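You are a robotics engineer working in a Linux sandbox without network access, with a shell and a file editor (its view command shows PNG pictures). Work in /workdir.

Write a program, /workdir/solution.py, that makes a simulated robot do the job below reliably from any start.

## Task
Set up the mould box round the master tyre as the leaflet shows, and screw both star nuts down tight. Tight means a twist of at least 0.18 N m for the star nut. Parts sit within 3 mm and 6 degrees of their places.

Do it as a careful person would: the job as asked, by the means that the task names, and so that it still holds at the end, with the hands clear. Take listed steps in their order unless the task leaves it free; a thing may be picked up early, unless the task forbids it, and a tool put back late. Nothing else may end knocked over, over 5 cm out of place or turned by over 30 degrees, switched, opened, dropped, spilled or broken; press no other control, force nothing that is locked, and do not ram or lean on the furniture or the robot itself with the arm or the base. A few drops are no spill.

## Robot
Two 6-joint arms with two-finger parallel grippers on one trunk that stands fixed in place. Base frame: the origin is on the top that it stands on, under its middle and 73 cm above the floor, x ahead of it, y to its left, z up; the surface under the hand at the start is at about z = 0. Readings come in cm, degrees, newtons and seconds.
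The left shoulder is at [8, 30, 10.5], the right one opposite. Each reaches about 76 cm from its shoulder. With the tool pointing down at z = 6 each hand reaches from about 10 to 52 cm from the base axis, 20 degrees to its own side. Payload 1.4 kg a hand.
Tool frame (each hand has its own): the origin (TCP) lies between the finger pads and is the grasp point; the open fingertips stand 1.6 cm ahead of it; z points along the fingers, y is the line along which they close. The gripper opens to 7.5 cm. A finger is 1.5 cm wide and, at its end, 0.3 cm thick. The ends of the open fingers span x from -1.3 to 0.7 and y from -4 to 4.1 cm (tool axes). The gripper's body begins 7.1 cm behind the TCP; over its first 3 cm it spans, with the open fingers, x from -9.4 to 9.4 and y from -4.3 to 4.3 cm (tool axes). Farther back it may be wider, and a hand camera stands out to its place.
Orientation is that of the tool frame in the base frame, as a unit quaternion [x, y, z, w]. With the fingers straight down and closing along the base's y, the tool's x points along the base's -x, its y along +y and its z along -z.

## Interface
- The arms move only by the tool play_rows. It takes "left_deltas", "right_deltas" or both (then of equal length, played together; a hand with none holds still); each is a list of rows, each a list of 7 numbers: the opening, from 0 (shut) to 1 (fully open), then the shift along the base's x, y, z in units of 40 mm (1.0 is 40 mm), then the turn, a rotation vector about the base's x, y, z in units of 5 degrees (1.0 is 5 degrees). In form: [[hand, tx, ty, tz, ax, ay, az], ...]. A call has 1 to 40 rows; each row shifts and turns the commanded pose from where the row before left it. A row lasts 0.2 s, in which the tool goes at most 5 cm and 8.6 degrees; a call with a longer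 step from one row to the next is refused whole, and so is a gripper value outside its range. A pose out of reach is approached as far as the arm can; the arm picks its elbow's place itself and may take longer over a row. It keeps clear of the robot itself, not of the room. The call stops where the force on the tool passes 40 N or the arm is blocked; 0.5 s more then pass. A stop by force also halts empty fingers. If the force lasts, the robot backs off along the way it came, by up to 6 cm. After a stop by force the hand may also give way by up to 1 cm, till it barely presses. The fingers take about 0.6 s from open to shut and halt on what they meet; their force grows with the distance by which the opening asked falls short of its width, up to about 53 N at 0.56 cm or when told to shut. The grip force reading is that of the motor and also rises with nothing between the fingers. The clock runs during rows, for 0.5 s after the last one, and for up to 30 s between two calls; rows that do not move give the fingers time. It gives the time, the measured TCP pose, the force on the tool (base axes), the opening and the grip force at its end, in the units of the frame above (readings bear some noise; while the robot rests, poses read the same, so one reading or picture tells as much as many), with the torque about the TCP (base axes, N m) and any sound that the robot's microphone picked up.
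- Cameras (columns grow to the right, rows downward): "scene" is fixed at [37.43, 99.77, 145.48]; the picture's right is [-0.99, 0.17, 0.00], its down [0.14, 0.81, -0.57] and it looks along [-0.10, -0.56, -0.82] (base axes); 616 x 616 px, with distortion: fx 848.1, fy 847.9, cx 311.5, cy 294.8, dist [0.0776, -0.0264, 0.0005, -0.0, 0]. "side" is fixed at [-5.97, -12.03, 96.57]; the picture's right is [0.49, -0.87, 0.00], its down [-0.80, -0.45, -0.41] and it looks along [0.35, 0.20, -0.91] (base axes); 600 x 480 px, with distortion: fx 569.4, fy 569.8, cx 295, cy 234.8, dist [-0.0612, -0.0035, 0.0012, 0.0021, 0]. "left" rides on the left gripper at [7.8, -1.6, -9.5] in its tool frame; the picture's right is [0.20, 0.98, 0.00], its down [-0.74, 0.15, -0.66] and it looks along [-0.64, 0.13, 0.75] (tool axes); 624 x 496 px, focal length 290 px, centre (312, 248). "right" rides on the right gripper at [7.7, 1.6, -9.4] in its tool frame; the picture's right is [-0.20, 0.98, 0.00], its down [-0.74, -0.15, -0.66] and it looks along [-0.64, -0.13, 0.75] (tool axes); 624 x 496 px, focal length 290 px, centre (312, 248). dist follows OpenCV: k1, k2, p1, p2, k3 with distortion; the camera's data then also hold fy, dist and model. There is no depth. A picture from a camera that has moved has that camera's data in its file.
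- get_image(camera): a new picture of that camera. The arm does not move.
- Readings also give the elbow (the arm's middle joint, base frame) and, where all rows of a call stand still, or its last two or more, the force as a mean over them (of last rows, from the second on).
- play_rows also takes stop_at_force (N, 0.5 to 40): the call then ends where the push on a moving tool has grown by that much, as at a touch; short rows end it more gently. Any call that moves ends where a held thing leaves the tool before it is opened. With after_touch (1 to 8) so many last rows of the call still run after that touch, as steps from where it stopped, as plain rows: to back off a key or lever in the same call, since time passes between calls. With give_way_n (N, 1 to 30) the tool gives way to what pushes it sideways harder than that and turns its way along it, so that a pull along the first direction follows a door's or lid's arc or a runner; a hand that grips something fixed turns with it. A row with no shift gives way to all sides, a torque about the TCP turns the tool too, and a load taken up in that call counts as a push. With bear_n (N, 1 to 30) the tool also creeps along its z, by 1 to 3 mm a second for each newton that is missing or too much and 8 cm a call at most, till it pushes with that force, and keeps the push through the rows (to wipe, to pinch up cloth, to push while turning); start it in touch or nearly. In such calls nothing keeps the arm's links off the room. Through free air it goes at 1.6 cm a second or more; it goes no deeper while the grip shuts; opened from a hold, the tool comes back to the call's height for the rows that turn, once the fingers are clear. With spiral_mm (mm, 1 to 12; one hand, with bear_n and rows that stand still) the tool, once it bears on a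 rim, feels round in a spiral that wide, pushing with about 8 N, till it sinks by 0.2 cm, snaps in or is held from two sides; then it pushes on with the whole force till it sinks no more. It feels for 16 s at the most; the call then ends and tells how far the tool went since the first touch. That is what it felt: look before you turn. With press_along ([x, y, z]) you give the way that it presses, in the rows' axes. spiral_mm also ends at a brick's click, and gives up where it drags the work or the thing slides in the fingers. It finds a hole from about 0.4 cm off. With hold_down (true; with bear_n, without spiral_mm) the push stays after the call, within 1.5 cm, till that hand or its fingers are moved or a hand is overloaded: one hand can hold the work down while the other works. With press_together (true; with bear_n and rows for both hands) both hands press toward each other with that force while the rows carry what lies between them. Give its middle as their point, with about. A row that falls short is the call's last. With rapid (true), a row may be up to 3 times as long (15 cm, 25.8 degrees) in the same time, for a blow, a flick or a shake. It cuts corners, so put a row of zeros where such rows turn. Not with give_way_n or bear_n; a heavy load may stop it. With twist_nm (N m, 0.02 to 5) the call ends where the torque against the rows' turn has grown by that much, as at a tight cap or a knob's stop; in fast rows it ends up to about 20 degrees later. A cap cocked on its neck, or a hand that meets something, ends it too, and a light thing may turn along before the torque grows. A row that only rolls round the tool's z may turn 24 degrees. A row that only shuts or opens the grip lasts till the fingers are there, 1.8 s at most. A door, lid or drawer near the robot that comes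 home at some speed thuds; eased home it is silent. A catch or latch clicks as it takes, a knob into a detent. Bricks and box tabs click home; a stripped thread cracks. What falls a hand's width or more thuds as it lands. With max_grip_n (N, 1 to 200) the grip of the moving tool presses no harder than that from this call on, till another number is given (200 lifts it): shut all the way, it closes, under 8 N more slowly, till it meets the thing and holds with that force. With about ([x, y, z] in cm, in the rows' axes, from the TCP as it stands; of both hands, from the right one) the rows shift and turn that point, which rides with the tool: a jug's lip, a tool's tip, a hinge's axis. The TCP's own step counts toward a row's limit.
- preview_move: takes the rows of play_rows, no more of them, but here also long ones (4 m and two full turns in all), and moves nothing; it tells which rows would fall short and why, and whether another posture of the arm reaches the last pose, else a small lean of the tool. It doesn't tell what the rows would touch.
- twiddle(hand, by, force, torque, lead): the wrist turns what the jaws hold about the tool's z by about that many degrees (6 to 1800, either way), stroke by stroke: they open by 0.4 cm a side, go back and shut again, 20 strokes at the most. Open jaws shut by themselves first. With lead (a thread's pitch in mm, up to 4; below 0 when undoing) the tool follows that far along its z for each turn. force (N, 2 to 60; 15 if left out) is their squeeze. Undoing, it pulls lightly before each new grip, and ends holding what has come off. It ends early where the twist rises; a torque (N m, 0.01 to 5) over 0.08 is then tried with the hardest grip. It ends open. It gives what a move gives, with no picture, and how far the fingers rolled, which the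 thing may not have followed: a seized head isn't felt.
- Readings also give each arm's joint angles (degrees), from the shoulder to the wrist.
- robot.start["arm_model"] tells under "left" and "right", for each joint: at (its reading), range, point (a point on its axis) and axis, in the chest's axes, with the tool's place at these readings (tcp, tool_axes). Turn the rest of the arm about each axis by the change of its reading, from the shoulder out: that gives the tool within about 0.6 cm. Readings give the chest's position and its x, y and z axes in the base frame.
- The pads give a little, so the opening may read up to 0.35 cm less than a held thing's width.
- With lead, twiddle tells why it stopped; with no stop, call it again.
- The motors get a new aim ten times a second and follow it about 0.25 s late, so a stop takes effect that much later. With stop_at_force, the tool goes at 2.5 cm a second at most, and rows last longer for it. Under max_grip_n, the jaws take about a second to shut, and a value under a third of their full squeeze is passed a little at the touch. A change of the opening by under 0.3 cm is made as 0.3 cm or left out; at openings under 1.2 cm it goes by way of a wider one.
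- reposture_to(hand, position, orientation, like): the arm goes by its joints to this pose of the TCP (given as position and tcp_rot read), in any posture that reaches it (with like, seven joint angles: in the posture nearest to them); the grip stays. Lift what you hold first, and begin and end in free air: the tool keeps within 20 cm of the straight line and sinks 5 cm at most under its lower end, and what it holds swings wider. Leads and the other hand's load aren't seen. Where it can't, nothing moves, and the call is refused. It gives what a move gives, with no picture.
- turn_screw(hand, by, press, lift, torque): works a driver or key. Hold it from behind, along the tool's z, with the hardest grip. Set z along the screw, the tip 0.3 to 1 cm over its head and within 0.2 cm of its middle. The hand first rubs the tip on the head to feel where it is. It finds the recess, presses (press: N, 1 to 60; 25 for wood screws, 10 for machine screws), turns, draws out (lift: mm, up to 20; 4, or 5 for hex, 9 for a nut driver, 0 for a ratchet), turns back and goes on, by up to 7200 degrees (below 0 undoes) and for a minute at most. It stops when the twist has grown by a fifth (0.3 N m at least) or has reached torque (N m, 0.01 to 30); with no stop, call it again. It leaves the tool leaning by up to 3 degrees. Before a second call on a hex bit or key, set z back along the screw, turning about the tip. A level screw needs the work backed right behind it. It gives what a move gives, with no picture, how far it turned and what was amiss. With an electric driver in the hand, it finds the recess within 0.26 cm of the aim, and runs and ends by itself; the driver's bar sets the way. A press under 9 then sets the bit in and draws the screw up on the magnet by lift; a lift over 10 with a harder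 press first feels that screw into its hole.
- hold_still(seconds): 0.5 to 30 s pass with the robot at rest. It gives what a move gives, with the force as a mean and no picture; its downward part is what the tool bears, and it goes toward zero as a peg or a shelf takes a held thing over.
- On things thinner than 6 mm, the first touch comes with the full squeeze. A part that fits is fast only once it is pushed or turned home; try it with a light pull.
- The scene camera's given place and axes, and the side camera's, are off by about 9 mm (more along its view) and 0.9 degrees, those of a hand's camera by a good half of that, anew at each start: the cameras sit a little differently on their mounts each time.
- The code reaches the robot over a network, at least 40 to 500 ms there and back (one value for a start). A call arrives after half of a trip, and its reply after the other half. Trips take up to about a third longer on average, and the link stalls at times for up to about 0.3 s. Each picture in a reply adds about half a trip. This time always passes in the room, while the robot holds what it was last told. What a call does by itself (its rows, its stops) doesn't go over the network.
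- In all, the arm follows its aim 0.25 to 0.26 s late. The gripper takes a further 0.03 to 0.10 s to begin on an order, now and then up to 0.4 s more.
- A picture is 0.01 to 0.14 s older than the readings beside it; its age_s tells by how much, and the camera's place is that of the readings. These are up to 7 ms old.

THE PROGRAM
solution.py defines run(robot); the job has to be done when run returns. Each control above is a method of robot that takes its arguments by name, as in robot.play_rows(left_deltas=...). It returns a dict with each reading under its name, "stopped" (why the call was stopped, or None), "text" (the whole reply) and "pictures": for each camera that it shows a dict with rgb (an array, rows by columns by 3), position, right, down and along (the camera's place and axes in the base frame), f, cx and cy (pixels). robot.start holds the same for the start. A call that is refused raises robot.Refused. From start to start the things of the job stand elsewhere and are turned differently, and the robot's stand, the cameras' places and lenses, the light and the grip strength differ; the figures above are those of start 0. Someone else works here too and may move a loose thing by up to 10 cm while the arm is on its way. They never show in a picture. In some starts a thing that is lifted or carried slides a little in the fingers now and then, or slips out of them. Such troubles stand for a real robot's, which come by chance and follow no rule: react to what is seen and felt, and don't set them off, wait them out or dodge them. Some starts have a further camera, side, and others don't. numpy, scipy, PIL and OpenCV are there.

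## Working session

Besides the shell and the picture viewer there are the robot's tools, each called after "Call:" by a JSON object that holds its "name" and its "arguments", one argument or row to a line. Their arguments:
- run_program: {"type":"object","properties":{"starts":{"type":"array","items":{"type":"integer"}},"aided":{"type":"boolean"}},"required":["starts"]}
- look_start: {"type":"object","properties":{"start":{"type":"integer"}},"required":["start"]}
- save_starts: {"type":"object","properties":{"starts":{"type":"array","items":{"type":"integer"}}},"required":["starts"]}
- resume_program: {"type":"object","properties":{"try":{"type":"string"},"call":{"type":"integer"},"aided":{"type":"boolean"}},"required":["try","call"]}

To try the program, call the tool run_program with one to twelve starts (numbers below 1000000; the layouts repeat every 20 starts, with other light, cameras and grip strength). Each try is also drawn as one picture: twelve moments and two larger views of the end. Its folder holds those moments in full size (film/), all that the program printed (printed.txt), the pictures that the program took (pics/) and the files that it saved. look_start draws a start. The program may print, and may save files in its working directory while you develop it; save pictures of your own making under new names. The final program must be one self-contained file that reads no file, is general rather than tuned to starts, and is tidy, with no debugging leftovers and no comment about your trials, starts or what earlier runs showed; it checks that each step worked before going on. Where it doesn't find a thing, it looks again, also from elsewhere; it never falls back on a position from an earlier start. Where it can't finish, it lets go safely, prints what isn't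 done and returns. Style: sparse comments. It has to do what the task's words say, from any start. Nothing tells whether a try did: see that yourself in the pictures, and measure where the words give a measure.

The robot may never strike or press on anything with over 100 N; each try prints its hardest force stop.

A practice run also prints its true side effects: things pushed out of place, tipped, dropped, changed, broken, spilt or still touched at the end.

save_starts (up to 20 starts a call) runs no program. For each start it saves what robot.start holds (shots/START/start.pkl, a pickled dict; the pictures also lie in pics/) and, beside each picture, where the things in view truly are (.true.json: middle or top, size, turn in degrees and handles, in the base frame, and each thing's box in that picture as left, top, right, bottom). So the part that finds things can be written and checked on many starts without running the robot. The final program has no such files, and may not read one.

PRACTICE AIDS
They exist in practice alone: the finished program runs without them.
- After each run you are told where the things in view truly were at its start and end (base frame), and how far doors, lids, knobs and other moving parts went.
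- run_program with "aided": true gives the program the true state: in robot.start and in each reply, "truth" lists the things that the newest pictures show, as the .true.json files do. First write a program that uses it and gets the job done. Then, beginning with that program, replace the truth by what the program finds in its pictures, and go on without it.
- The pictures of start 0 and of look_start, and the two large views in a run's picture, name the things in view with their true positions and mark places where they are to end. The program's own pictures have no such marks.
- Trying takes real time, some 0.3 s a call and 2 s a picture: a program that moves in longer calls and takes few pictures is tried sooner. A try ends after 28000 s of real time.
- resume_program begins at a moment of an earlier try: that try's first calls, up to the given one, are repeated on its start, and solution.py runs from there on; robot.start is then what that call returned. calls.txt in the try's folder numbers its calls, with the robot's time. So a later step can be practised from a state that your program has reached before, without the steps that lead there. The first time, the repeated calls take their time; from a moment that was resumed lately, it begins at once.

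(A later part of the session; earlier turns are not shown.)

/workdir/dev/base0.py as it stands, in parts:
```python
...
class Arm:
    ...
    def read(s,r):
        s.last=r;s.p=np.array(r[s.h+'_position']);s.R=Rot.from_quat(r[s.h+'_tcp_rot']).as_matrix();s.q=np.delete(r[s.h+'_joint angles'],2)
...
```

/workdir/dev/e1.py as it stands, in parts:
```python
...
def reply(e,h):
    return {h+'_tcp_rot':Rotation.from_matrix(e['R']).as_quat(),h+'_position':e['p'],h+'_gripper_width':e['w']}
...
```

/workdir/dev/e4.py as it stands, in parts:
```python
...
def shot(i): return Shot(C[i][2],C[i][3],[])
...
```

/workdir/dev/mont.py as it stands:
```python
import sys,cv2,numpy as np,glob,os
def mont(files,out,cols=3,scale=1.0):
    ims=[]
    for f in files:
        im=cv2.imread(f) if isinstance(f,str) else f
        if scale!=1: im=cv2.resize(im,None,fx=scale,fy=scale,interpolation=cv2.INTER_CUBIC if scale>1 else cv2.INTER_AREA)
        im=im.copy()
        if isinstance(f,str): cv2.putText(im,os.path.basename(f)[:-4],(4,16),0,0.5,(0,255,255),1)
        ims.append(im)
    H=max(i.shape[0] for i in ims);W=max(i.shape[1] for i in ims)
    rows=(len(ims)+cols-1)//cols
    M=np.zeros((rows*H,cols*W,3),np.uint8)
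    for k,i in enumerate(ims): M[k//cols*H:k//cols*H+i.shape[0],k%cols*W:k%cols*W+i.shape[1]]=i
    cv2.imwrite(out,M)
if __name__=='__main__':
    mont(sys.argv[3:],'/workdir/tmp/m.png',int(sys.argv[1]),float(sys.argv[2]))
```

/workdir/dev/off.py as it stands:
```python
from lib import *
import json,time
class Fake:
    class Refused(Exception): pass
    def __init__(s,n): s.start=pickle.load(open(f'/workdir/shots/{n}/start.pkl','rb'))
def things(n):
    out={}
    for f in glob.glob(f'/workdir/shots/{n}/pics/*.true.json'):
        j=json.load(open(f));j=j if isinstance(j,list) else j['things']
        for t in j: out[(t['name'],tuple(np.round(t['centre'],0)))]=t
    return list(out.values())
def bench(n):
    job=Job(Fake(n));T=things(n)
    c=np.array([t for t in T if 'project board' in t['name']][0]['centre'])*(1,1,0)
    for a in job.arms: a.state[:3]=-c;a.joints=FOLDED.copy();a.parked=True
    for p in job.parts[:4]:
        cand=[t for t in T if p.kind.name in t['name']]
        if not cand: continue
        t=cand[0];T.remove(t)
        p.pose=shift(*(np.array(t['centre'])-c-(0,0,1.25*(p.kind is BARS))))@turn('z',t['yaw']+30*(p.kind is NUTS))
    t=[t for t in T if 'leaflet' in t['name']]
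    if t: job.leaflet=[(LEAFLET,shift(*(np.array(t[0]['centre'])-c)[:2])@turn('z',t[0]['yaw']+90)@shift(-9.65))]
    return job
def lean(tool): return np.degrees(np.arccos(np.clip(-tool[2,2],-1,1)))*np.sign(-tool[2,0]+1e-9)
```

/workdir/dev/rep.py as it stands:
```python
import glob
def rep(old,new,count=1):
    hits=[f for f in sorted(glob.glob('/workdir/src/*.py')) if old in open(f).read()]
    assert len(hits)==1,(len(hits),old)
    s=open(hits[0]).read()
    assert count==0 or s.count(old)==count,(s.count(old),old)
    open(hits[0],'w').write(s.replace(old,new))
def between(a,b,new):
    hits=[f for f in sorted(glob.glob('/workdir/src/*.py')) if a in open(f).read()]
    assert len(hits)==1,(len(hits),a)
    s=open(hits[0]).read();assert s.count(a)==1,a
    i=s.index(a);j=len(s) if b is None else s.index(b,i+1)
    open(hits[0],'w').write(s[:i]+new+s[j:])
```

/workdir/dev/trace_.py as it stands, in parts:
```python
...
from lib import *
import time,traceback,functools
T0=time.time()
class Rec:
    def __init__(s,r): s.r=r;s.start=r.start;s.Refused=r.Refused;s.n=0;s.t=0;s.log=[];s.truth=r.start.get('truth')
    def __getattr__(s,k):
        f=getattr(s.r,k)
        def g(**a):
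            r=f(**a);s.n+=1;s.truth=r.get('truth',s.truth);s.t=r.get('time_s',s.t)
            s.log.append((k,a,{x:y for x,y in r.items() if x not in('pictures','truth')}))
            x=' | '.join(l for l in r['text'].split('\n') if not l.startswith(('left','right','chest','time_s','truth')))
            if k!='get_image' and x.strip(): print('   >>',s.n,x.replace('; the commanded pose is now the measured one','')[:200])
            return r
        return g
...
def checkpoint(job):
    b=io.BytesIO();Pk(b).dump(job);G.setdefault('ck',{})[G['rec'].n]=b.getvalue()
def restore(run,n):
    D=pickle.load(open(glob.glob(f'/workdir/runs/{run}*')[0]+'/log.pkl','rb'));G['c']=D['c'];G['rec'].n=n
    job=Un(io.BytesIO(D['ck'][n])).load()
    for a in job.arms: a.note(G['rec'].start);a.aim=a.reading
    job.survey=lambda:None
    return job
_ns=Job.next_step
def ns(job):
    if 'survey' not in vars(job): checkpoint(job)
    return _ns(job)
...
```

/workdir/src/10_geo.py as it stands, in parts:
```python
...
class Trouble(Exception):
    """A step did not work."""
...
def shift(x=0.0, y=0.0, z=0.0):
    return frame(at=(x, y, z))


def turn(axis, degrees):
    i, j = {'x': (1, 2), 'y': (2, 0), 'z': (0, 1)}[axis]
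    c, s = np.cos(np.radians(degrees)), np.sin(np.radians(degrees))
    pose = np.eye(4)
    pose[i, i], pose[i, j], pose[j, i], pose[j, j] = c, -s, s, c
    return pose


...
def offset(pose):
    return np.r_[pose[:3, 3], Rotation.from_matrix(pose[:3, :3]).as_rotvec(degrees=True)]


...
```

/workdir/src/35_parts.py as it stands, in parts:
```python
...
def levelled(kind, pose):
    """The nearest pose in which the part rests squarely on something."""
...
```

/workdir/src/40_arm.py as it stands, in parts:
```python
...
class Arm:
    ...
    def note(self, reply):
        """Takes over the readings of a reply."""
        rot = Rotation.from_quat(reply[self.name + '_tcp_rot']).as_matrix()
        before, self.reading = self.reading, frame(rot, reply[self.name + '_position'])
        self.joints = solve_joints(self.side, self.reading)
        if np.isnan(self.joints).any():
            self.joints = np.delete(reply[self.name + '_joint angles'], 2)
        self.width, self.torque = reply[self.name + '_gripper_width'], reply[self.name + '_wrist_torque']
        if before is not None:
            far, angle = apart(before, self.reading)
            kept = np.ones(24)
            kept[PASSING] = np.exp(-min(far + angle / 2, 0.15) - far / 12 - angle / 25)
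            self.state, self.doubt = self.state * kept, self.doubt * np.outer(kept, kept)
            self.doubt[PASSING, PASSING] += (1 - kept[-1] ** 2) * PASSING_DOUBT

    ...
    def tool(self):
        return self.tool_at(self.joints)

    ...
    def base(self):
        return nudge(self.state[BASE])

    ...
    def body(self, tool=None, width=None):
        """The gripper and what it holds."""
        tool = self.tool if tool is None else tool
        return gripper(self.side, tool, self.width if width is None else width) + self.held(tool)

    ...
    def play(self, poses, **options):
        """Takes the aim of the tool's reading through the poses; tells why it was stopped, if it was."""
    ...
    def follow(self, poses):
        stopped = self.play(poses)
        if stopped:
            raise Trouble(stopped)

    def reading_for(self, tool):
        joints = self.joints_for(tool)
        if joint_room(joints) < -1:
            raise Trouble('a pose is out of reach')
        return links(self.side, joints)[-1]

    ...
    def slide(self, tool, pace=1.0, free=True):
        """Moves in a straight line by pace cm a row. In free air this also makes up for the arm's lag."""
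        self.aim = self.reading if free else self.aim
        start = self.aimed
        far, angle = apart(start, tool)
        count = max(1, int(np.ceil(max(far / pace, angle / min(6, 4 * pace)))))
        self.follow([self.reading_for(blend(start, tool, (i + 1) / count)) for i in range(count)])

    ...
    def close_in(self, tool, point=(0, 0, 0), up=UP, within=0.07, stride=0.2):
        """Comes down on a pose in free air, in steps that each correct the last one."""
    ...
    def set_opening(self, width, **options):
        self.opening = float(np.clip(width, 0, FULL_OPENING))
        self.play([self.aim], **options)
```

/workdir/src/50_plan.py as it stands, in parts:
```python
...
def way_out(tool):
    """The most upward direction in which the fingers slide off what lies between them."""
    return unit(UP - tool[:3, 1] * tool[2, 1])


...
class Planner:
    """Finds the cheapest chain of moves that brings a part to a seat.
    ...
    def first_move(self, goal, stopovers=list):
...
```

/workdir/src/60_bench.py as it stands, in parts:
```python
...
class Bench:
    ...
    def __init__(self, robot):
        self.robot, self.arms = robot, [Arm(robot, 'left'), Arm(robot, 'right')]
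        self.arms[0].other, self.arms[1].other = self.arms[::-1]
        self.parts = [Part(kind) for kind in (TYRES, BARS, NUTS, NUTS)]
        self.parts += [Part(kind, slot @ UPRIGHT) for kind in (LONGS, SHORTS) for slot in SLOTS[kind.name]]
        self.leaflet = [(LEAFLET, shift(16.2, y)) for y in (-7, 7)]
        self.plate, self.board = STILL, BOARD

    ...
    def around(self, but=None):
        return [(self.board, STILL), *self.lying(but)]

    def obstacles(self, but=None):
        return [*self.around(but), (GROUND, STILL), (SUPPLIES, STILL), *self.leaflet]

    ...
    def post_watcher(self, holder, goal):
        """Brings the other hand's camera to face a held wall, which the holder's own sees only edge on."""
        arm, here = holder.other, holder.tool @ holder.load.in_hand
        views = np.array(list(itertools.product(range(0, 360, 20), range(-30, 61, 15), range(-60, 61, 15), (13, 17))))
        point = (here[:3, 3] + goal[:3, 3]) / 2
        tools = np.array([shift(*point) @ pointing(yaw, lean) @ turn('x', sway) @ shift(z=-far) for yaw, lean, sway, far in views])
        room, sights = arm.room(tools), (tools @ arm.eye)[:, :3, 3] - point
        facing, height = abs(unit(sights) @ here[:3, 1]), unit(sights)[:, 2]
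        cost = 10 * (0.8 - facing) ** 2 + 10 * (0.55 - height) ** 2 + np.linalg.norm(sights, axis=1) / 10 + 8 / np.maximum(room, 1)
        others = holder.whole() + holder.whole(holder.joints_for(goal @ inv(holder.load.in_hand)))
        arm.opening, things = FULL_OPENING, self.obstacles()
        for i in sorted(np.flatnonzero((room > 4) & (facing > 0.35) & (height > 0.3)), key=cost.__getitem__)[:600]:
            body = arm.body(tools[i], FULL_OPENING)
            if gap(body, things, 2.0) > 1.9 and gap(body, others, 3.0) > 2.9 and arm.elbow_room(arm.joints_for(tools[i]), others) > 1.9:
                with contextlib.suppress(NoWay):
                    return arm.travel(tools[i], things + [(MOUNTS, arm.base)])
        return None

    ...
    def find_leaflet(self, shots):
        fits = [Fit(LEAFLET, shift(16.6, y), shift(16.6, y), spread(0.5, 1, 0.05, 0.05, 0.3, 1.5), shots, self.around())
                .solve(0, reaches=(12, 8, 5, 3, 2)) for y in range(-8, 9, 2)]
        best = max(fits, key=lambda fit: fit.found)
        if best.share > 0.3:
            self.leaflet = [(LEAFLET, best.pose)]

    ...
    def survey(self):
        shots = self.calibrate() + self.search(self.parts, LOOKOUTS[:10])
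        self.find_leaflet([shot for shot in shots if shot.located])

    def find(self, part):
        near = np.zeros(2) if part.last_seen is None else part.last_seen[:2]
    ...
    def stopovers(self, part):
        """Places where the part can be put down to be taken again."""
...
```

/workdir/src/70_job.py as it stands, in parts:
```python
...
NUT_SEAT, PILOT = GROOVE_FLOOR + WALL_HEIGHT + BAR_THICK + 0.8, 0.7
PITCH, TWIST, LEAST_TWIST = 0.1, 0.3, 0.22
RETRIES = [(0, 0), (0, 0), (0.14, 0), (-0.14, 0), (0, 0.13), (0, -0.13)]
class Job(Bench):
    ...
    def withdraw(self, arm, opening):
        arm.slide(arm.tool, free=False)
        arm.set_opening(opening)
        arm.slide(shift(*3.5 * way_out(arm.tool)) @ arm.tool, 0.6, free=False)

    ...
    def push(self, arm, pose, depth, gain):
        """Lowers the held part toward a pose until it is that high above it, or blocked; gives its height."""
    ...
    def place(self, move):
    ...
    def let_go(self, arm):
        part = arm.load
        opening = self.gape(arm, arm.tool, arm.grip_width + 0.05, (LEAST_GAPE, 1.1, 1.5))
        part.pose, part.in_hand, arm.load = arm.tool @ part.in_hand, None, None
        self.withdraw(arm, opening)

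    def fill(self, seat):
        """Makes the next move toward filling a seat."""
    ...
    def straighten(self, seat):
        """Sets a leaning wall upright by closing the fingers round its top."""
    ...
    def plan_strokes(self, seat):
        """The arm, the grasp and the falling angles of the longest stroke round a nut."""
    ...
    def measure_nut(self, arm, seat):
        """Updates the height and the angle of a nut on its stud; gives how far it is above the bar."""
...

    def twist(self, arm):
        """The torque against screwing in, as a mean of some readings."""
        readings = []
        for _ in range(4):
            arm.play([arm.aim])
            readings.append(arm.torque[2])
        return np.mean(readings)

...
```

```bash
cd /workdir; python - <<'E'
import sys; sys.path.insert(0,'dev')
from rep import *
rep("range(-60, 61, 15), (13, 17))","range(-60, 61, 15), (13, 17, 21, 25))")
E
grep -n "plan_strokes" runs/022_start0/log.txt | head; awk '/plan_strokes/{f=1} f' runs/022_start0/log.txt | cut -c1-220 | head -120; tail -5 runs/022_start0/calls.txt; ls runs/022_start0
```

```text
351:1138 1444s   plan_strokes: left lean0 360..125 
373:1210 1615s   plan_strokes: left lean10 315..130 
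404:1329 1890s   plan_strokes: left lean0 360..125 
414:1366 1978s   plan_strokes: left lean10 -45..-230 
1138 1444s   plan_strokes: left lean0 360..125 
1141 1453s   measure_nut: #145 0.65 -101 TRUE (0.00 7.20 8.90) yaw50 tilt0 
1147 1459s   measure_nut: #146 0.66 -101 TRUE (0.00 7.20 8.90) yaw50 tilt0 
stroke 0.66 318.9774807802966 125 125.54537047879666 None [0.12, 0.16, 0.06] 
1154 1473s   measure_nut: #147 0.58 67 TRUE (0.00 7.20 8.80) yaw-144 tilt0 
stroke 0.58 306.78288059812803 125 126.25816082718859 None [-0.24, -0.22, 0.08] 
1162 1492s   measure_nut: #148 0.52 -113 TRUE (0.00 7.20 8.80) yaw36 tilt0 
stroke 0.52 306.6240178040541 125 125.64769897016274 None [0.02, -0.01, 0.05] 
1169 1509s   measure_nut: #149 0.47 66 TRUE (0.00 7.20 8.70) yaw-145 tilt0 
stroke 0.47 306.38826011081846 125 126.14168679892467 None [0.03, 0.02, 0.07] 
1175 1526s   measure_nut: #150 0.43 -114 TRUE (0.00 7.20 8.70) yaw36 tilt0 
stroke 0.43 305.96080230923184 125 126.49638029443275 None [-0.42, -0.36, 0.05] 
1181 1542s   measure_nut: #151 0.37 68 TRUE (0.00 7.20 8.60) yaw-144 tilt0 
stroke 0.37 307.58442578729847 125 125.61785868773092 None [-0.1, -0.02, 0.07] 
1188 1559s   measure_nut: #152 0.32 -114 TRUE (0.00 7.20 8.60) yaw34 tilt0 
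stroke 0.32 306.0674185452291 125 126.12607131477967 None [-0.09, 0.13, 0.06] 
1195 1576s   measure_nut: #153 0.27 67 TRUE (0.00 7.20 8.50) yaw-145 tilt0 
stroke 0.27 306.7052236950744 125 126.2311508009754 None [-0.27, -0.42, 0.1] 
1201 1592s   measure_nut: #154 0.21 -113 TRUE (0.00 7.20 8.50) yaw35 tilt0 
stroke 0.21 306.8881312599141 125 126.22651841750061 None [-0.21, -0.33, 0.03] 
1207 1610s   measure_nut: #155 0.12 66 TRUE (0.00 7.20 8.40) yaw-144 tilt0 
1210 1615s  screw (0.00 -7.20 8.90) yaw0 tilt0.0(True,)
1210 1615s   plan_strokes: left lean10 315..130 
1212 1623s   measure_nut: #156 0.60 -60 TRUE (-0.10 -7.20 8.90) yaw-30 tilt0 
1219 1630s   measure_nut: #157 0.59 -60 TRUE (-0.10 -7.20 8.90) yaw-30 tilt0 
stroke 0.59 300.4932898955093 130 130.45816263573852 None [-0.05, -0.34, 0.07] 
1228 1645s   measure_nut: #158 0.58 130 TRUE (0.00 -7.20 8.80) yaw160 tilt0 
stroke 0.58 310.0798946540832 130 130.84539846063595 None [-0.03, -0.08, 0.07] 
1234 1663s   measure_nut: #159 0.52 -49 TRUE (0.00 -7.20 8.80) yaw-19 tilt0 
stroke 0.52 310.63255651257947 130 130.6855148801166 None [0.21, 0.28, 0.08] 
1245 1685s   measure_nut: #160 0.49 131 TRUE (0.00 -7.20 8.70) yaw161 tilt0 
stroke 0.49 310.9783854781613 130 130.9118429754293 None [0.2, 0.07, 0.05] 
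1251 1701s   measure_nut: #161 0.43 -49 TRUE (0.00 -7.20 8.70) yaw-19 tilt0 
stroke 0.43 311.10186554889316 130 130.6548611671733 None [-0.04, -0.07, 0.06] 
1259 1720s   measure_nut: #162 0.38 130 TRUE (0.00 -7.20 8.60) yaw160 tilt0 
stroke 0.38 310.11000120612357 130 130.78381816571095 None [0.1, 0.22, 0.08] 
1265 1736s   measure_nut: #163 0.32 -49 TRUE (0.00 -7.20 8.60) yaw-19 tilt0 
stroke 0.32 310.59148942301465 130 130.76707810984914 None [-0.12, -0.03, 0.07] 
1271 1753s   measure_nut: #164 0.26 131 TRUE (0.00 -7.20 8.50) yaw161 tilt0 
stroke 0.26 310.51881924053555 130 130.93335504860346 None [0.25, 0.3, 0.05] 
1279 1771s   measure_nut: #165 0.23 -49 TRUE (0.00 -7.20 8.50) yaw-19 tilt0 
   >> 1283 stopped in row 10 (left hand): the torque grew by the amount asked; the commanded pose is now the measured one
stroke 0.23 310.86751360141886 130 252.68871602855265 stopped in row 10 (left hand): the torque grew by the amount asked; the commanded pose is now the measured one [0.06, 0.09, -0.11] -0.060000000000000005
1290 1791s   measure_nut: #166 0.22 -107 TRUE (0.00 -7.20 8.40) yaw-77 tilt0 
stroke 0.22 312.7305112247431 130 130.66810835467405 None [-0.01, -0.1, 0.07] 
1297 1806s   measure_nut: #167 0.15 71 TRUE (0.00 -7.20 8.40) yaw101 tilt0 
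stroke 0.15 310.67992546444265 130 130.87535576599035 None [-0.2, -0.31, 0.02] 
1306 1832s   measure_nut: #168 0.11 -110 TRUE (0.00 -7.20 8.30) yaw-79 tilt0 
stroke 0.11 310.3449569394316 130 130.65036352766302 None [-0.16, -0.24, 0.08] 
1315 1859s   measure_nut: #169 0.05 71 TRUE (0.10 -7.20 8.30) yaw101 tilt0 
   >> 1320 stopped in row 6 (left hand): the torque grew by the amount asked; the commanded pose is now the measured one
stroke 0.05 311.33763713493926 130 186.06857625140788 stopped in row 6 (left hand): the torque grew by the amount asked; the commanded pose is now the measured one [-0.02, -0.22, -0.12] -0.08750000000000001
1329 1890s  screw (0.00 7.20 8.90) yaw0 tilt0.0(True,)
1329 1890s   plan_strokes: left lean0 360..125 
1331 1896s   measure_nut: #170 0.23 65 TRUE (0.00 7.20 8.40) yaw-144 tilt0 
1337 1902s   measure_nut: #171 0.24 64 TRUE (0.00 7.20 8.40) yaw-144 tilt0 
stroke 0.24 304.3903477351285 125 126.01132514886262 None [-0.45, -0.31, 0.13] 
1345 1919s   measure_nut: #172 0.13 -112 TRUE (0.00 7.20 8.40) yaw37 tilt0 
stroke 0.13 307.90168774696497 125 126.7338455857556 None [-0.2, 0.02, 0.21] 
1353 1946s   measure_nut: #173 -0.01 66 TRUE (0.10 7.20 8.30) yaw-143 tilt0 
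   >> 1357 stopped in row 21 (left hand): the torque grew by the amount asked; the commanded pose is now the measured one
stroke -0.01 305.6657427394342 125 136.01139344915998 stopped in row 21 (left hand): the torque grew by the amount asked; the commanded pose is now the measured one [0.3, 0.14, -0.08] -0.045
1366 1978s  screw (0.00 -7.20 8.90) yaw0 tilt0.0(True,)
1366 1978s   plan_strokes: left lean10 -45..-230 
Trouble: the nut on the stud was not seen
1369 1986s  inspect 
1373 1994s      tyre #176,177 sh0.61 n47/sh0.90 n64 LOOSE (-0.26 -0.11 4.11) yaw0 tilt1.1 TRUE (-0.30 -0.10 4.10) yaw-97 tilt0
1373 1994s      long wall #176,177 sh0.66 n328/sh0.76 n387  (3.57 -0.20 4.27) yaw88 tilt1.6 TRUE (3.50 -0.30 4.30) yaw86 tilt0
1373 1994s      long wall #176,177 sh0.31 n199/sh0.72 n470 LOOSE (-3.88 0.15 4.29) yaw86 tilt0.2 TRUE (-3.90 0.10 4.30) yaw-94 tilt0
1373 1994s      short wall #176,177 sh0.55 n75/sh0.57 n98  (-0.06 5.28 4.33) yaw-1 tilt0.1 TRUE (0.20 5.20 4.30) yaw-3 tilt0
1373 1994s      short wall #176,177 sh0.27 n58/sh0.36 n73  (-0.03 -5.25 4.25) yaw-0 tilt0.2 TRUE (-0.60 -5.40 4.30) yaw176 tilt0
1373 1994s      bar #176,177 sh0.49 n293/sh0.90 n414 LOOSE (-0.11 -0.16 6.69) yaw86 tilt0.4 TRUE (-0.20 -0.20 6.75) yaw86 tilt0
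1373 1994s      nut #176,177 sh0.87 n190/sh0.86 n190  (0.25 7.11 8.24) yaw-103 tilt0.2 TRUE (0.20 7.10 8.30) yaw47 tilt0
1373 1994s      nut #176,177 sh0.17 n44/sh0.92 n190 LOOSE (-0.65 -7.25 8.25) yaw-57 tilt0.8 TRUE (-0.70 -7.30 8.30) yaw-27 tilt0
1373 1994s  straighten (-3.70 0.00 4.30) yaw90 tilt0.0
1373 1994s   first_move: long wall left w0.6 lean20/20 -> (-3.70 0.00 4.30) yaw-90 tilt0.0 checks141 
1387 2013s  find short wall
   >> 1419 the right forearm leant on something, up to 41 N | hardest press of base, trunk or arm so far: 41 N | stops so far: 1 | stopped in row 16 (right hand): the arm was blocked (forearm on something outside); the c
Trouble: stopped in row 16 (right hand): the arm was blocked (forearm on something outside); the commanded pose is now the measured one
1419 2090s  find short wall
   >> 1420 hardest press of base, trunk or arm so far: 41 N | stops so far: 1
   >> 1422 hardest press of base, trunk or arm so far: 41 N | stops so far: 1
   >> 1424 hardest press of base, trunk or arm so far: 41 N | stops so far: 1
   >> 1426 hardest press of base, trunk or arm so far: 41 N | stops so far: 1
   >> 1428 hardest press of base, trunk or arm so far: 41 N | stops so far: 1
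   >> 1430 hardest press of base, trunk or arm so far: 41 N | stops so far: 1
   >> 1432 hardest press of base, trunk or arm so far: 41 N | stops so far: 1
   >> 1434 hardest press of base, trunk or arm so far: 41 N | stops so far: 1
   >> 1436 hardest press of base, trunk or arm so far: 41 N | stops so far: 1
   >> 1438 hardest press of base, trunk or arm so far: 41 N | stops so far: 1
   >> 1439 hardest press of base, trunk or arm so far: 41 N | stops so far: 1
   >> 1441 hardest press of base, trunk or arm so far: 41 N | stops so far: 1
   >> 1442 hardest press of base, trunk or arm so far: 41 N | stops so far: 1
   >> 1444 hardest press of base, trunk or arm so far: 41 N | stops so far: 1
   >> 1446 hardest press of base, trunk or arm so far: 41 N | stops so far: 1
   >> 1447 hardest press of base, trunk or arm so far: 41 N | stops so far: 1
   >> 1449 hardest press of base, trunk or arm so far: 41 N | stops so far: 1
   >> 1450 hardest press of base, trunk or arm so far: 41 N | stops so far: 1
   >> 1452 hardest press of base, trunk or arm so far: 41 N | stops so far: 1
   >> 1453 hardest press of base, trunk or arm so far: 41 N | stops so far: 1
   >> 1455 hardest press of base, trunk or arm so far: 41 N | stops so far: 1
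   >> 1457 hardest press of base, trunk or arm so far: 41 N | stops so far: 1
   >> 1459 hardest press of base, trunk or arm so far: 41 N | stops so far: 1
   >> 1461 hardest press of base, trunk or arm so far: 41 N | stops so far: 1
   >> 1463 hardest press of base, trunk or arm so far: 41 N | stops so far: 1
   >> 1465 hardest press of base, trunk or arm so far: 41 N | stops so far: 1
   >> 1466 hardest press of base, trunk or arm so far: 41 N | stops so far: 1
   >> 1468 hardest press of base, trunk or arm so far: 41 N | stops so far: 1
   >> 1470 hardest press of base, trunk or arm so far: 41 N | stops so far: 1
   >> 1472 hardest press of base, trunk or arm so far: 41 N | stops so far: 1
   >> 1474 hardest press of base, trunk or arm so far: 41 N | stops so far: 1
   >> 1476 hardest press of base, trunk or arm so far: 41 N | stops so far: 1
   >> 1478 hardest press of base, trunk or arm so far: 41 N | stops so far: 1
   >> 1479 hardest press of base, trunk or arm so far: 41 N | stops so far: 1
   >> 1481 hardest press of base, trunk or arm so far: 41 N | stops so far: 1
   >> 1483 hardest press of base, trunk or arm so far: 41 N | stops so far: 1
   >> 1484 hardest press of base, trunk or arm so far: 41 N | stops so far: 1
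   >> 1486 hardest press of base, trunk or arm so far: 41 N | stops so far: 1
   >> 1487 hardest press of base, trunk or arm so far: 41 N | stops so far: 1
   >> 1489 hardest press of base, trunk or arm so far: 41 N | stops so far: 1
1496 2292.6 s get_image
1497 2294.8 s play_rows
1498 2295.1 s get_image
1499 2300.6 s play_rows
1500 2301.6 s play_rows
calls.txt
film
film.png
log.pkl
log.txt
pics
printed.txt
solution.py
```

```bash
cd /workdir; python - <<'E'
import sys; sys.path.insert(0,'dev')
from rep import *
between("    def twist(self, arm):", None, '''    def tighten(self, arm, poses):
        """Turns on in small steps till the wrist bears the twist; tells whether it did."""
        high = 0
        for pose in poses:
            stopped = arm.play([pose], twist_nm=0.5)
            print('step', np.round(offset(inv(arm.reading) @ arm.aim), 2), arm.torque, arm.force, round(arm.width, 2), self.robot.yaws(arm), stopped)
            high = high + 1 if arm.torque[2] > TWIST else 0
            if high > 1 or arm.torque[2] > 1.4 * TWIST or stopped:
                return True
        return False

    def screw(self, seat):
        """Turns a nut down stroke by stroke. It is made tight once the other one is down too."""
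        arm, grasp, angles = self.plan_strokes(seat)
        part, opening = seat.part, grasp.width + 1.8
        other = next(other for other in self.stages[-1] if other is not seat)

        def tool_at(angle, rise=0.0):
            return shift(*part.pose[:3, 3] + rise * UP) @ turn('z', angle) @ grasp.pose

        def roll(first, last, step, rise=0.0):
            return [arm.reading_for(tool_at(angle, rise)) for angle in np.linspace(first, last, int(abs(last - first) / step) + 2)]

        arm.opening, here = opening, angles[0] - 30
        self.go(arm, tool_at(here, 2.5))
        self.measure_nut(arm, seat)
        arm.close_in(tool_at(here), within=0.2, stride=0.6)
        for _ in range(36):
            height, angle = self.measure_nut(arm, seat)
            if height < 0.2 and other.part.pose[2, 3] > NUT_SEAT + 0.35:
                break
            first = angles[0] - (angles[0] - angle) % 60
            arm.follow(roll(here, first, 8))
            arm.close_in(tool_at(first), within=0.1)
            arm.set_opening(0, max_grip_n=HARD_GRIP if height < 0.25 else GRIP)
            if not 2.1 < arm.width < 2.8:
                self.inspected.clear()
                raise Trouble('the fingers missed the nut')
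            last = max(angles[-1], first - 200)
            if height > 0.16:
                tight = arm.play(roll(first, last, 8, -0.1), twist_nm=0.3) and False
            else:
                tight = self.tighten(arm, roll(first, last, 4, -0.4))
            here = first + (offset(inv(tool_at((first + last) / 2)) @ arm.tool)[3:] @ grasp.pose[2, :3] + (last - first) / 2)
            part.pose = shift(z=PITCH * (here - first) / 360) @ part.pose @ turn('z', here - first)
            print('stroke', round(height, 2), round(first), last, round(here), tight, arm.torque)
            arm.slide(arm.tool, free=False)
            arm.set_opening(opening)
            if first - here > 40:
                self.tight.discard(other)
            if tight:
                self.tight.add(seat)
                self.inspected.clear()
                break
        else:
            raise Trouble('the nut does not come down')
        self.withdraw(arm, opening)

    # The order of work

    def next_step(self):
        """The next thing to do, or None when all is done."""
        if not self.surveyed:
            return self.survey
        if self.leaning:
            return lambda: self.straighten(self.leaning[0])
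        unchecked = any(seat.part and seat not in self.inspected for seat in self.seats)
        for stage in self.stages:
            empty = [seat for seat in stage if not seat.part]
            if empty:
                return self.inspect if unchecked and len(empty) == len(stage) else lambda: self.fill(empty[0])
        loose = [seat for seat in self.stages[-1] if seat not in self.tight]
        if unchecked and len(loose) != 1:
            return self.inspect
        return (lambda: self.screw(max(loose, key=lambda seat: seat.part.pose[2, 3]))) if loose else None

    def get_clear(self, arm):
        """Frees a hand that a failed step has left among the things."""
        if not arm.load and arm.width > arm.opening + 0.3:
            arm.slide(arm.tool, free=False)
            arm.set_opening(arm.width + 1)
        if gap(arm.body(), self.around() + [(GROUND, STILL)]) < 1:
            arm.slide(shift(*3 * way_out(arm.tool)) @ arm.tool, 0.5, free=False)

    def put_down(self, arm):
        """Sets a held part on a free spot, or else on what lies below it."""
        part = arm.load
        with contextlib.suppress(Trouble, IndexError):
            seats = self.stopovers(part)
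            self.place(Planner(self.arms, part, self.obstacles(part)).first_move(seats[0], lambda: seats[1:]))
        if arm.load:
            self.push(arm, levelled(part.kind, shift(z=-arm.tool[2, 3]) @ arm.tool @ part.in_hand), 0, 0.4)
            self.let_go(arm)

    def attempt(self, step, *arguments):
        try:
            step(*arguments)
        except (Trouble, self.robot.Refused) as trouble:
            print('Trouble:', trouble)
            return False
        return True

    def work(self):
        troubles = 0
        for _ in range(150):
            step = self.next_step()
            if step is None or troubles > 20:
                break
            if not self.attempt(step):
                troubles += 1
                for arm in self.arms:
                    self.attempt(self.get_clear, arm)
        for arm in self.arms:
            if arm.load:
                self.attempt(self.put_down, arm)
        for arm in self.arms:
            self.attempt(self.park, arm)
        undone = [f'a {seat.kind.name} is not in place' for seat in self.seats if not seat.part]
        undone += ['a nut is not tight' for seat in self.stages[-1] if seat not in self.tight]
        undone += ['the box has not passed its last check'] * (not undone and self.next_step() is not None)
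        print('Not done: ' + '; '.join(undone) if undone else 'The box is built and both nuts are tight.')


def run(robot):
    Job(robot).work()
''')
rep("PITCH, TWIST, LEAST_TWIST = 0.1, 0.3, 0.22","PITCH, TWIST = 0.1, 0.42")
rep("self.width, self.torque = reply[self.name + '_gripper_width'], reply[self.name + '_wrist_torque']","self.width, self.torque = reply[self.name + '_gripper_width'], reply[self.name + '_wrist_torque']\n        self.force = reply[self.name + '_force']")
rep("self.plate, self.board = STILL, BOARD","self.plate, self.board, self.surveyed = STILL, BOARD, False")
rep("""        self.find_leaflet([shot for shot in shots if shot.located])
""","""        self.find_leaflet([shot for shot in shots if shot.located])
        self.surveyed = True
""")
s=open('dev/trace_.py').read()
s=s.replace("    def __getattr__(s,k):\n        f=getattr","""    def yaws(s,arm):
        if not s.truth: return ''
        return [(t['name'][:8],t['yaw'],t['centre'][2]) for t in s.truth if 'nut' in t['name'] or 'plate' in t['name']]
    def __getattr__(s,k):\n        f=getattr""")
s=s.replace("    job.survey=lambda:None\n","    job.resumed=True\n").replace("if 'survey' not in vars(job): checkpoint(job)","if 'resumed' not in vars(job): checkpoint(job)")
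s=s.replace("if k!='get_image' and x.strip(): print","x=re.sub(r'hardest press of base.*?stops so far: \\d+','',x)\n            if k!='get_image' and x.strip(): print").replace("import time,","import re,time,")
open('dev/trace_.py','w').write(s)
E
cat dev/lib.py; cat dev/t3.py; cd dev; time python t3.py 2>&1 | tail -30
```

```text
import glob,sys,os,pickle
_src=''.join(open(f).read() for f in sorted(glob.glob('/workdir/src/*.py')))
_name=f'/workdir/tmp/_all_{os.getpid()%7}.py'
open(_name,'w').write(_src)
exec(compile(_src,_name,'exec'))
np.set_printoptions(precision=2,suppress=True,linewidth=200)
sys.path.insert(0,'/workdir/dev')
from mont import mont
def overlay(shot,items,k=2,crop=None,gamma=True):
    a=shot.rgb[:,:,::-1].astype(float)
    if gamma: a=np.clip((a/np.median(a[:248]))**0.8*125,0,255)
    im=cv2.resize(a.astype(np.uint8),None,fx=k,fy=k,interpolation=cv2.INTER_CUBIC)
    for n,(shape,pose) in enumerate(items):
        e=shot.edges(shape,pose,[x for i,x in enumerate(items) if i!=n and x[0] is not GROUND])
        if not len(e): continue
        for p,kd in zip((shot.project(carry(pose,e[:,:3]))+0.5)*k-0.5,e[:,9]):
            cv2.circle(im,(int(round(p[0])),int(round(p[1]))),0 if k<3 else 1,[(0,255,255),(0,0,255),(255,255,255)][int(kd)],-1)
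    if crop is not None:
        c=np.clip(shot.project(np.array(crop[0],float)),crop[1],shot.size-crop[1]).astype(int)
        im=im[(c[1]-crop[1])*k:(c[1]+crop[1])*k,(c[0]-crop[1])*k:(c[0]+crop[1])*k]
    return im
from off import *
for n in (0,2,10,3):
  job=bench(n)
  for a in job.arms:
    homes = (np.r_[heading, FOLDED[1:]] for heading in range(-35, 0, 5))
    a.home = next((home for home in homes if gap(a.whole(home), [(ROOM, STILL)]) > 3), FOLDED);a.joints=a.home
    a.travel=lambda goal,things,a=a:(a.route(a.joints_for(goal),things),print('   watch',(goal@a.eye)[:3,3],a.joints_for(goal).round()))
  print(n,[a.home[0] for a in job.arms])
  for s,p in zip(job.seats[:5],[job.parts[0]]+job.parts[4:]):
    t=time.time();m=Planner(job.arms,p,job.obstacles(p)).first_move(s,lambda:job.stopovers(p))
    print(' ',p.kind.name,m.arm.name,'%.0f'%lean(m.end@m.grasp.pose),m.end[:3,3],'%.1fs'%(time.time()-t))
    if p.kind is not TYRES:
        a=m.arm;a.load=p;p.in_hand=inv(m.grasp.pose);a.width=.6;a.joints=a.joints_for(shift(z=max(m.seat.gates)+1.8)@m.end@m.grasp.pose)
        t=time.time();job.post_watcher(a,m.end);print('    %.1fs'%(time.time()-t));a.load=None;p.in_hand=None;a.joints=a.home
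    s.part=p;p.pose=s.pose
   watch [-12.27   8.68  22.41] [-17.  -6. 137.  36.  26.  49.]
    0.3s
10 [np.float64(-35.0), np.float64(-35.0)]
  tyre right 10 [0.   0.   4.05] 0.3s
  long wall left 20 [3.7 0.  4.3] 0.0s
   watch [-12.88 -11.69  17.97] [ 75. -10. 150.  -6. 142. -86.]
    0.9s
  long wall left 10 [-3.7  0.   4.3] 0.0s
   watch [-25.33 -10.78  18.87] [ 28. -50. 141.  38.  78.  41.]
    0.4s
  short wall right 20 [0.  5.3 4.3] 0.6s
   watch [-6.75 22.64 22.41] [  3.  12. 117.  37.  26.  48.]
    0.2s
  short wall right 20 [ 0.  -5.3  4.3] 0.8s
   watch [-3.75 15.86 17.78] [22. 30. 81. 50. 31.  4.]
    0.3s
3 [np.float64(-35.0), np.float64(-35.0)]
  tyre left 0 [0.   0.   4.05] 0.3s
  long wall left 10 [3.7 0.  4.3] 0.0s
   watch [-17.93 -10.78  18.87] [ 39. -37. 138.  27.  87.  48.]
    0.5s
  long wall left 10 [-3.7  0.   4.3] 0.0s
   watch [-25.33 -10.78  18.87] [ 62. -50. 141.  38. 104.  62.]
    0.6s
  short wall right 20 [0.  5.3 4.3] 0.9s
   watch [-6.75 22.64 22.41] [ -7.   8. 122.  58.  26.  25.]
    0.2s
  short wall right 20 [ 0.  -5.3  4.3] 0.9s
   watch [-3.75 15.86 17.78] [18. 18. 98. 53. 29. -4.]
    0.3s
real	0m13.648s
user	0m13.758s
sys	0m0.064s
```

Call:
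{"name": "run_program", "arguments": {
  "starts": [1,2,4],
  "aided": true
}}

```text
start 1: the program ran to its end; ended at 1663 s after 986 calls; force stops 0; side effects: none; picture: runs/023_start1/film.png
truly, at the start (base frame, cm): master tyre middle [23.0, -3.6, 1.8], turned 174.0 degrees; long mould wall middle [38.7, 22.3, 3.3], turned -90.0 degrees; short mould wall middle [38.7, -30.2, 3.3], turned -90.0 degrees; long mould wall middle [45.2, 22.3, 3.3], turned -90.0 degrees; short mould wall middle [45.2, -30.2, 3.3], turned -90.0 degrees; pouring bar middle [37.4, -15.7, 2.8], turned 4.0 degrees; star nut middle [25.0, -26.0, 1.7], turned 33.0 degrees; star nut middle [29.7, -35.3, 1.7], turned 14.0 degrees; mould base plate middle [36.2, 0.3, 4.9], turned -90.0 degrees; mould project board middle [36.2, 0.3, 1.4], turned -90.0 degrees; yellow resin bottle middle [67.7, -42.7, 6.3], turned -98.0 degrees; mould leaflet middle [63.2, 5.0, 13.3], turned -89.0 degrees; teal resin bottle middle [64.7, -52.2, 6.3], turned -118.0 degrees
truly, at the end (base frame, cm): master tyre middle [32.6, 0.4, 4.1], turned 129.0 degrees; long mould wall middle [35.9, -1.3, 4.3], turned -119.0 degrees; short mould wall middle [35.2, 5.1, 4.3], turned -29.0 degrees; long mould wall middle [29.3, 2.3, 4.3], turned -119.0 degrees; short mould wall middle [30.0, -4.1, 4.3], turned -29.0 degrees; pouring bar middle [32.6, 0.4, 8.0], turned 61.0 degrees; star nut middle [29.1, -5.8, 8.3], turned 26.0 degrees; star nut middle [36.1, 6.8, 8.3], turned 21.0 degrees

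start 2: the program ran to its end; ended at 1333 s after 922 calls; force stops 0; side effects: none; picture: runs/023_start2/film.png
truly, at the start (base frame, cm): master tyre middle [23.4, 11.7, 1.8], turned -150.0 degrees; long mould wall middle [38.7, 37.3, 3.3], turned -90.0 degrees; short mould wall middle [38.7, -15.2, 3.3], turned -90.0 degrees; long mould wall middle [45.2, 37.3, 3.3], turned -90.0 degrees; short mould wall middle [45.2, -15.2, 3.3], turned -90.0 degrees; pouring bar middle [41.2, -3.2, 3.1], turned 0.0 degrees; star nut middle [27.0, -5.9, 1.7], turned 120.0 degrees; star nut middle [27.9, -11.9, 1.7], turned 47.0 degrees; mould base plate middle [36.2, 15.3, 4.9], turned -90.0 degrees; mould project board middle [36.2, 15.3, 1.4], turned -90.0 degrees; mould leaflet middle [62.2, 15.3, 13.3], turned -90.0 degrees; teal resin bottle middle [64.7, -37.2, 6.3], turned -118.0 degrees; yellow resin bottle middle [67.7, -27.7, 6.3], turned -98.0 degrees; silicone tub middle [64.7, 64.3, 5.0], turned -76.0 degrees
truly, at the end (base frame, cm): master tyre middle [36.0, 15.4, 4.1], turned -134.0 degrees; long mould wall middle [39.7, 15.2, 4.3], turned -92.0 degrees; short mould wall middle [36.2, 20.6, 4.3], turned -2.0 degrees; long mould wall middle [32.3, 15.5, 4.3], turned -92.0 degrees; short mould wall middle [35.7, 10.1, 4.3], turned 178.0 degrees; pouring bar middle [36.1, 15.4, 8.0], turned -92.0 degrees; star nut middle [35.7, 8.1, 8.3], turned 168.0 degrees; star nut middle [36.3, 22.5, 8.3], turned 108.0 degrees; mould base plate middle [36.0, 15.3, 4.9], turned -92.0 degrees; mould project board middle [36.2, 15.3, 1.4], turned -90.0 degrees; teal resin bottle middle [64.7, -37.2, 6.3], turned -118.0 degrees; yellow resin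 bottle middle [67.7, -27.7, 6.3], turned -98.0 degrees

start 4: the program ran to its end; ended at 1200 s after 894 calls; force stops 0; side effects: none; picture: runs/023_start4/film.png
truly, at the start (base frame, cm): master tyre middle [25.5, 19.3, 1.8], turned 70.0 degrees; long mould wall middle [33.7, 27.3, 3.3], turned -90.0 degrees; short mould wall middle [33.7, -25.2, 3.3], turned -90.0 degrees; long mould wall middle [40.2, 27.3, 3.3], turned -90.0 degrees; short mould wall middle [40.2, -25.2, 3.3], turned -90.0 degrees; pouring bar middle [31.6, -11.5, 2.8], turned 176.0 degrees; star nut middle [23.8, -34.7, 0.8], turned -18.0 degrees; star nut middle [21.5, -29.5, 1.7], turned -128.0 degrees; yellow resin bottle middle [62.7, -37.7, 6.3], turned -98.0 degrees; mould project board middle [31.2, 5.3, 1.4], turned -90.0 degrees; mould base plate middle [31.2, 5.3, 4.9], turned -90.0 degrees; teal resin bottle middle [59.7, -47.2, 6.3], turned -118.0 degrees; mould leaflet middle [57.9, 4.0, 13.3], turned -90.0 degrees; silicone tub middle [59.7, 54.3, 5.0], turned -76.0 degrees
truly, at the end (base frame, cm): master tyre middle [31.2, 5.2, 4.1], turned -126.0 degrees; long mould wall middle [34.9, 5.2, 4.3], turned -91.0 degrees; short mould wall middle [31.3, 10.5, 4.3], turned 179.0 degrees; long mould wall middle [27.5, 5.3, 4.3], turned 88.0 degrees; short mould wall middle [31.2, -0.1, 4.3], turned 179.0 degrees; pouring bar middle [31.3, 5.2, 8.0], turned 89.0 degrees; star nut middle [31.1, -2.0, 8.3], turned 133.0 degrees; star nut middle [31.4, 12.4, 8.4], turned 30.0 degrees; teal resin bottle middle [59.7, -47.2, 6.3], turned -118.0 degrees; mould base plate middle [31.2, 5.2, 4.9], turned -91.0 degrees; mould project board middle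 [31.2, 5.3, 1.4], turned -90.0 degrees; silicone tub middle [59.7, 54.3, 5.0], turned -76.0 degrees; yellow resin bottle middle [62.7, -37.7, 6.3], turned -98.0 degrees
```

```bash
cd /workdir; tail -n 3 runs/02[3-9]*/log.txt | cut -c1-200
```

```text
==> runs/023_start1/log.txt <==
Trouble: the nut on the stud was not seen
Not done: a nut is not tight
 986 1662s  END real 2504s

==> runs/023_start2/log.txt <==
Trouble: the nut on the stud was not seen
Not done: a nut is not tight
 922 1333s  END real 2076s

==> runs/023_start4/log.txt <==
Trouble: the nut on the stud was not seen
Not done: a nut is not tight
 894 1200s  END real 1781s
```

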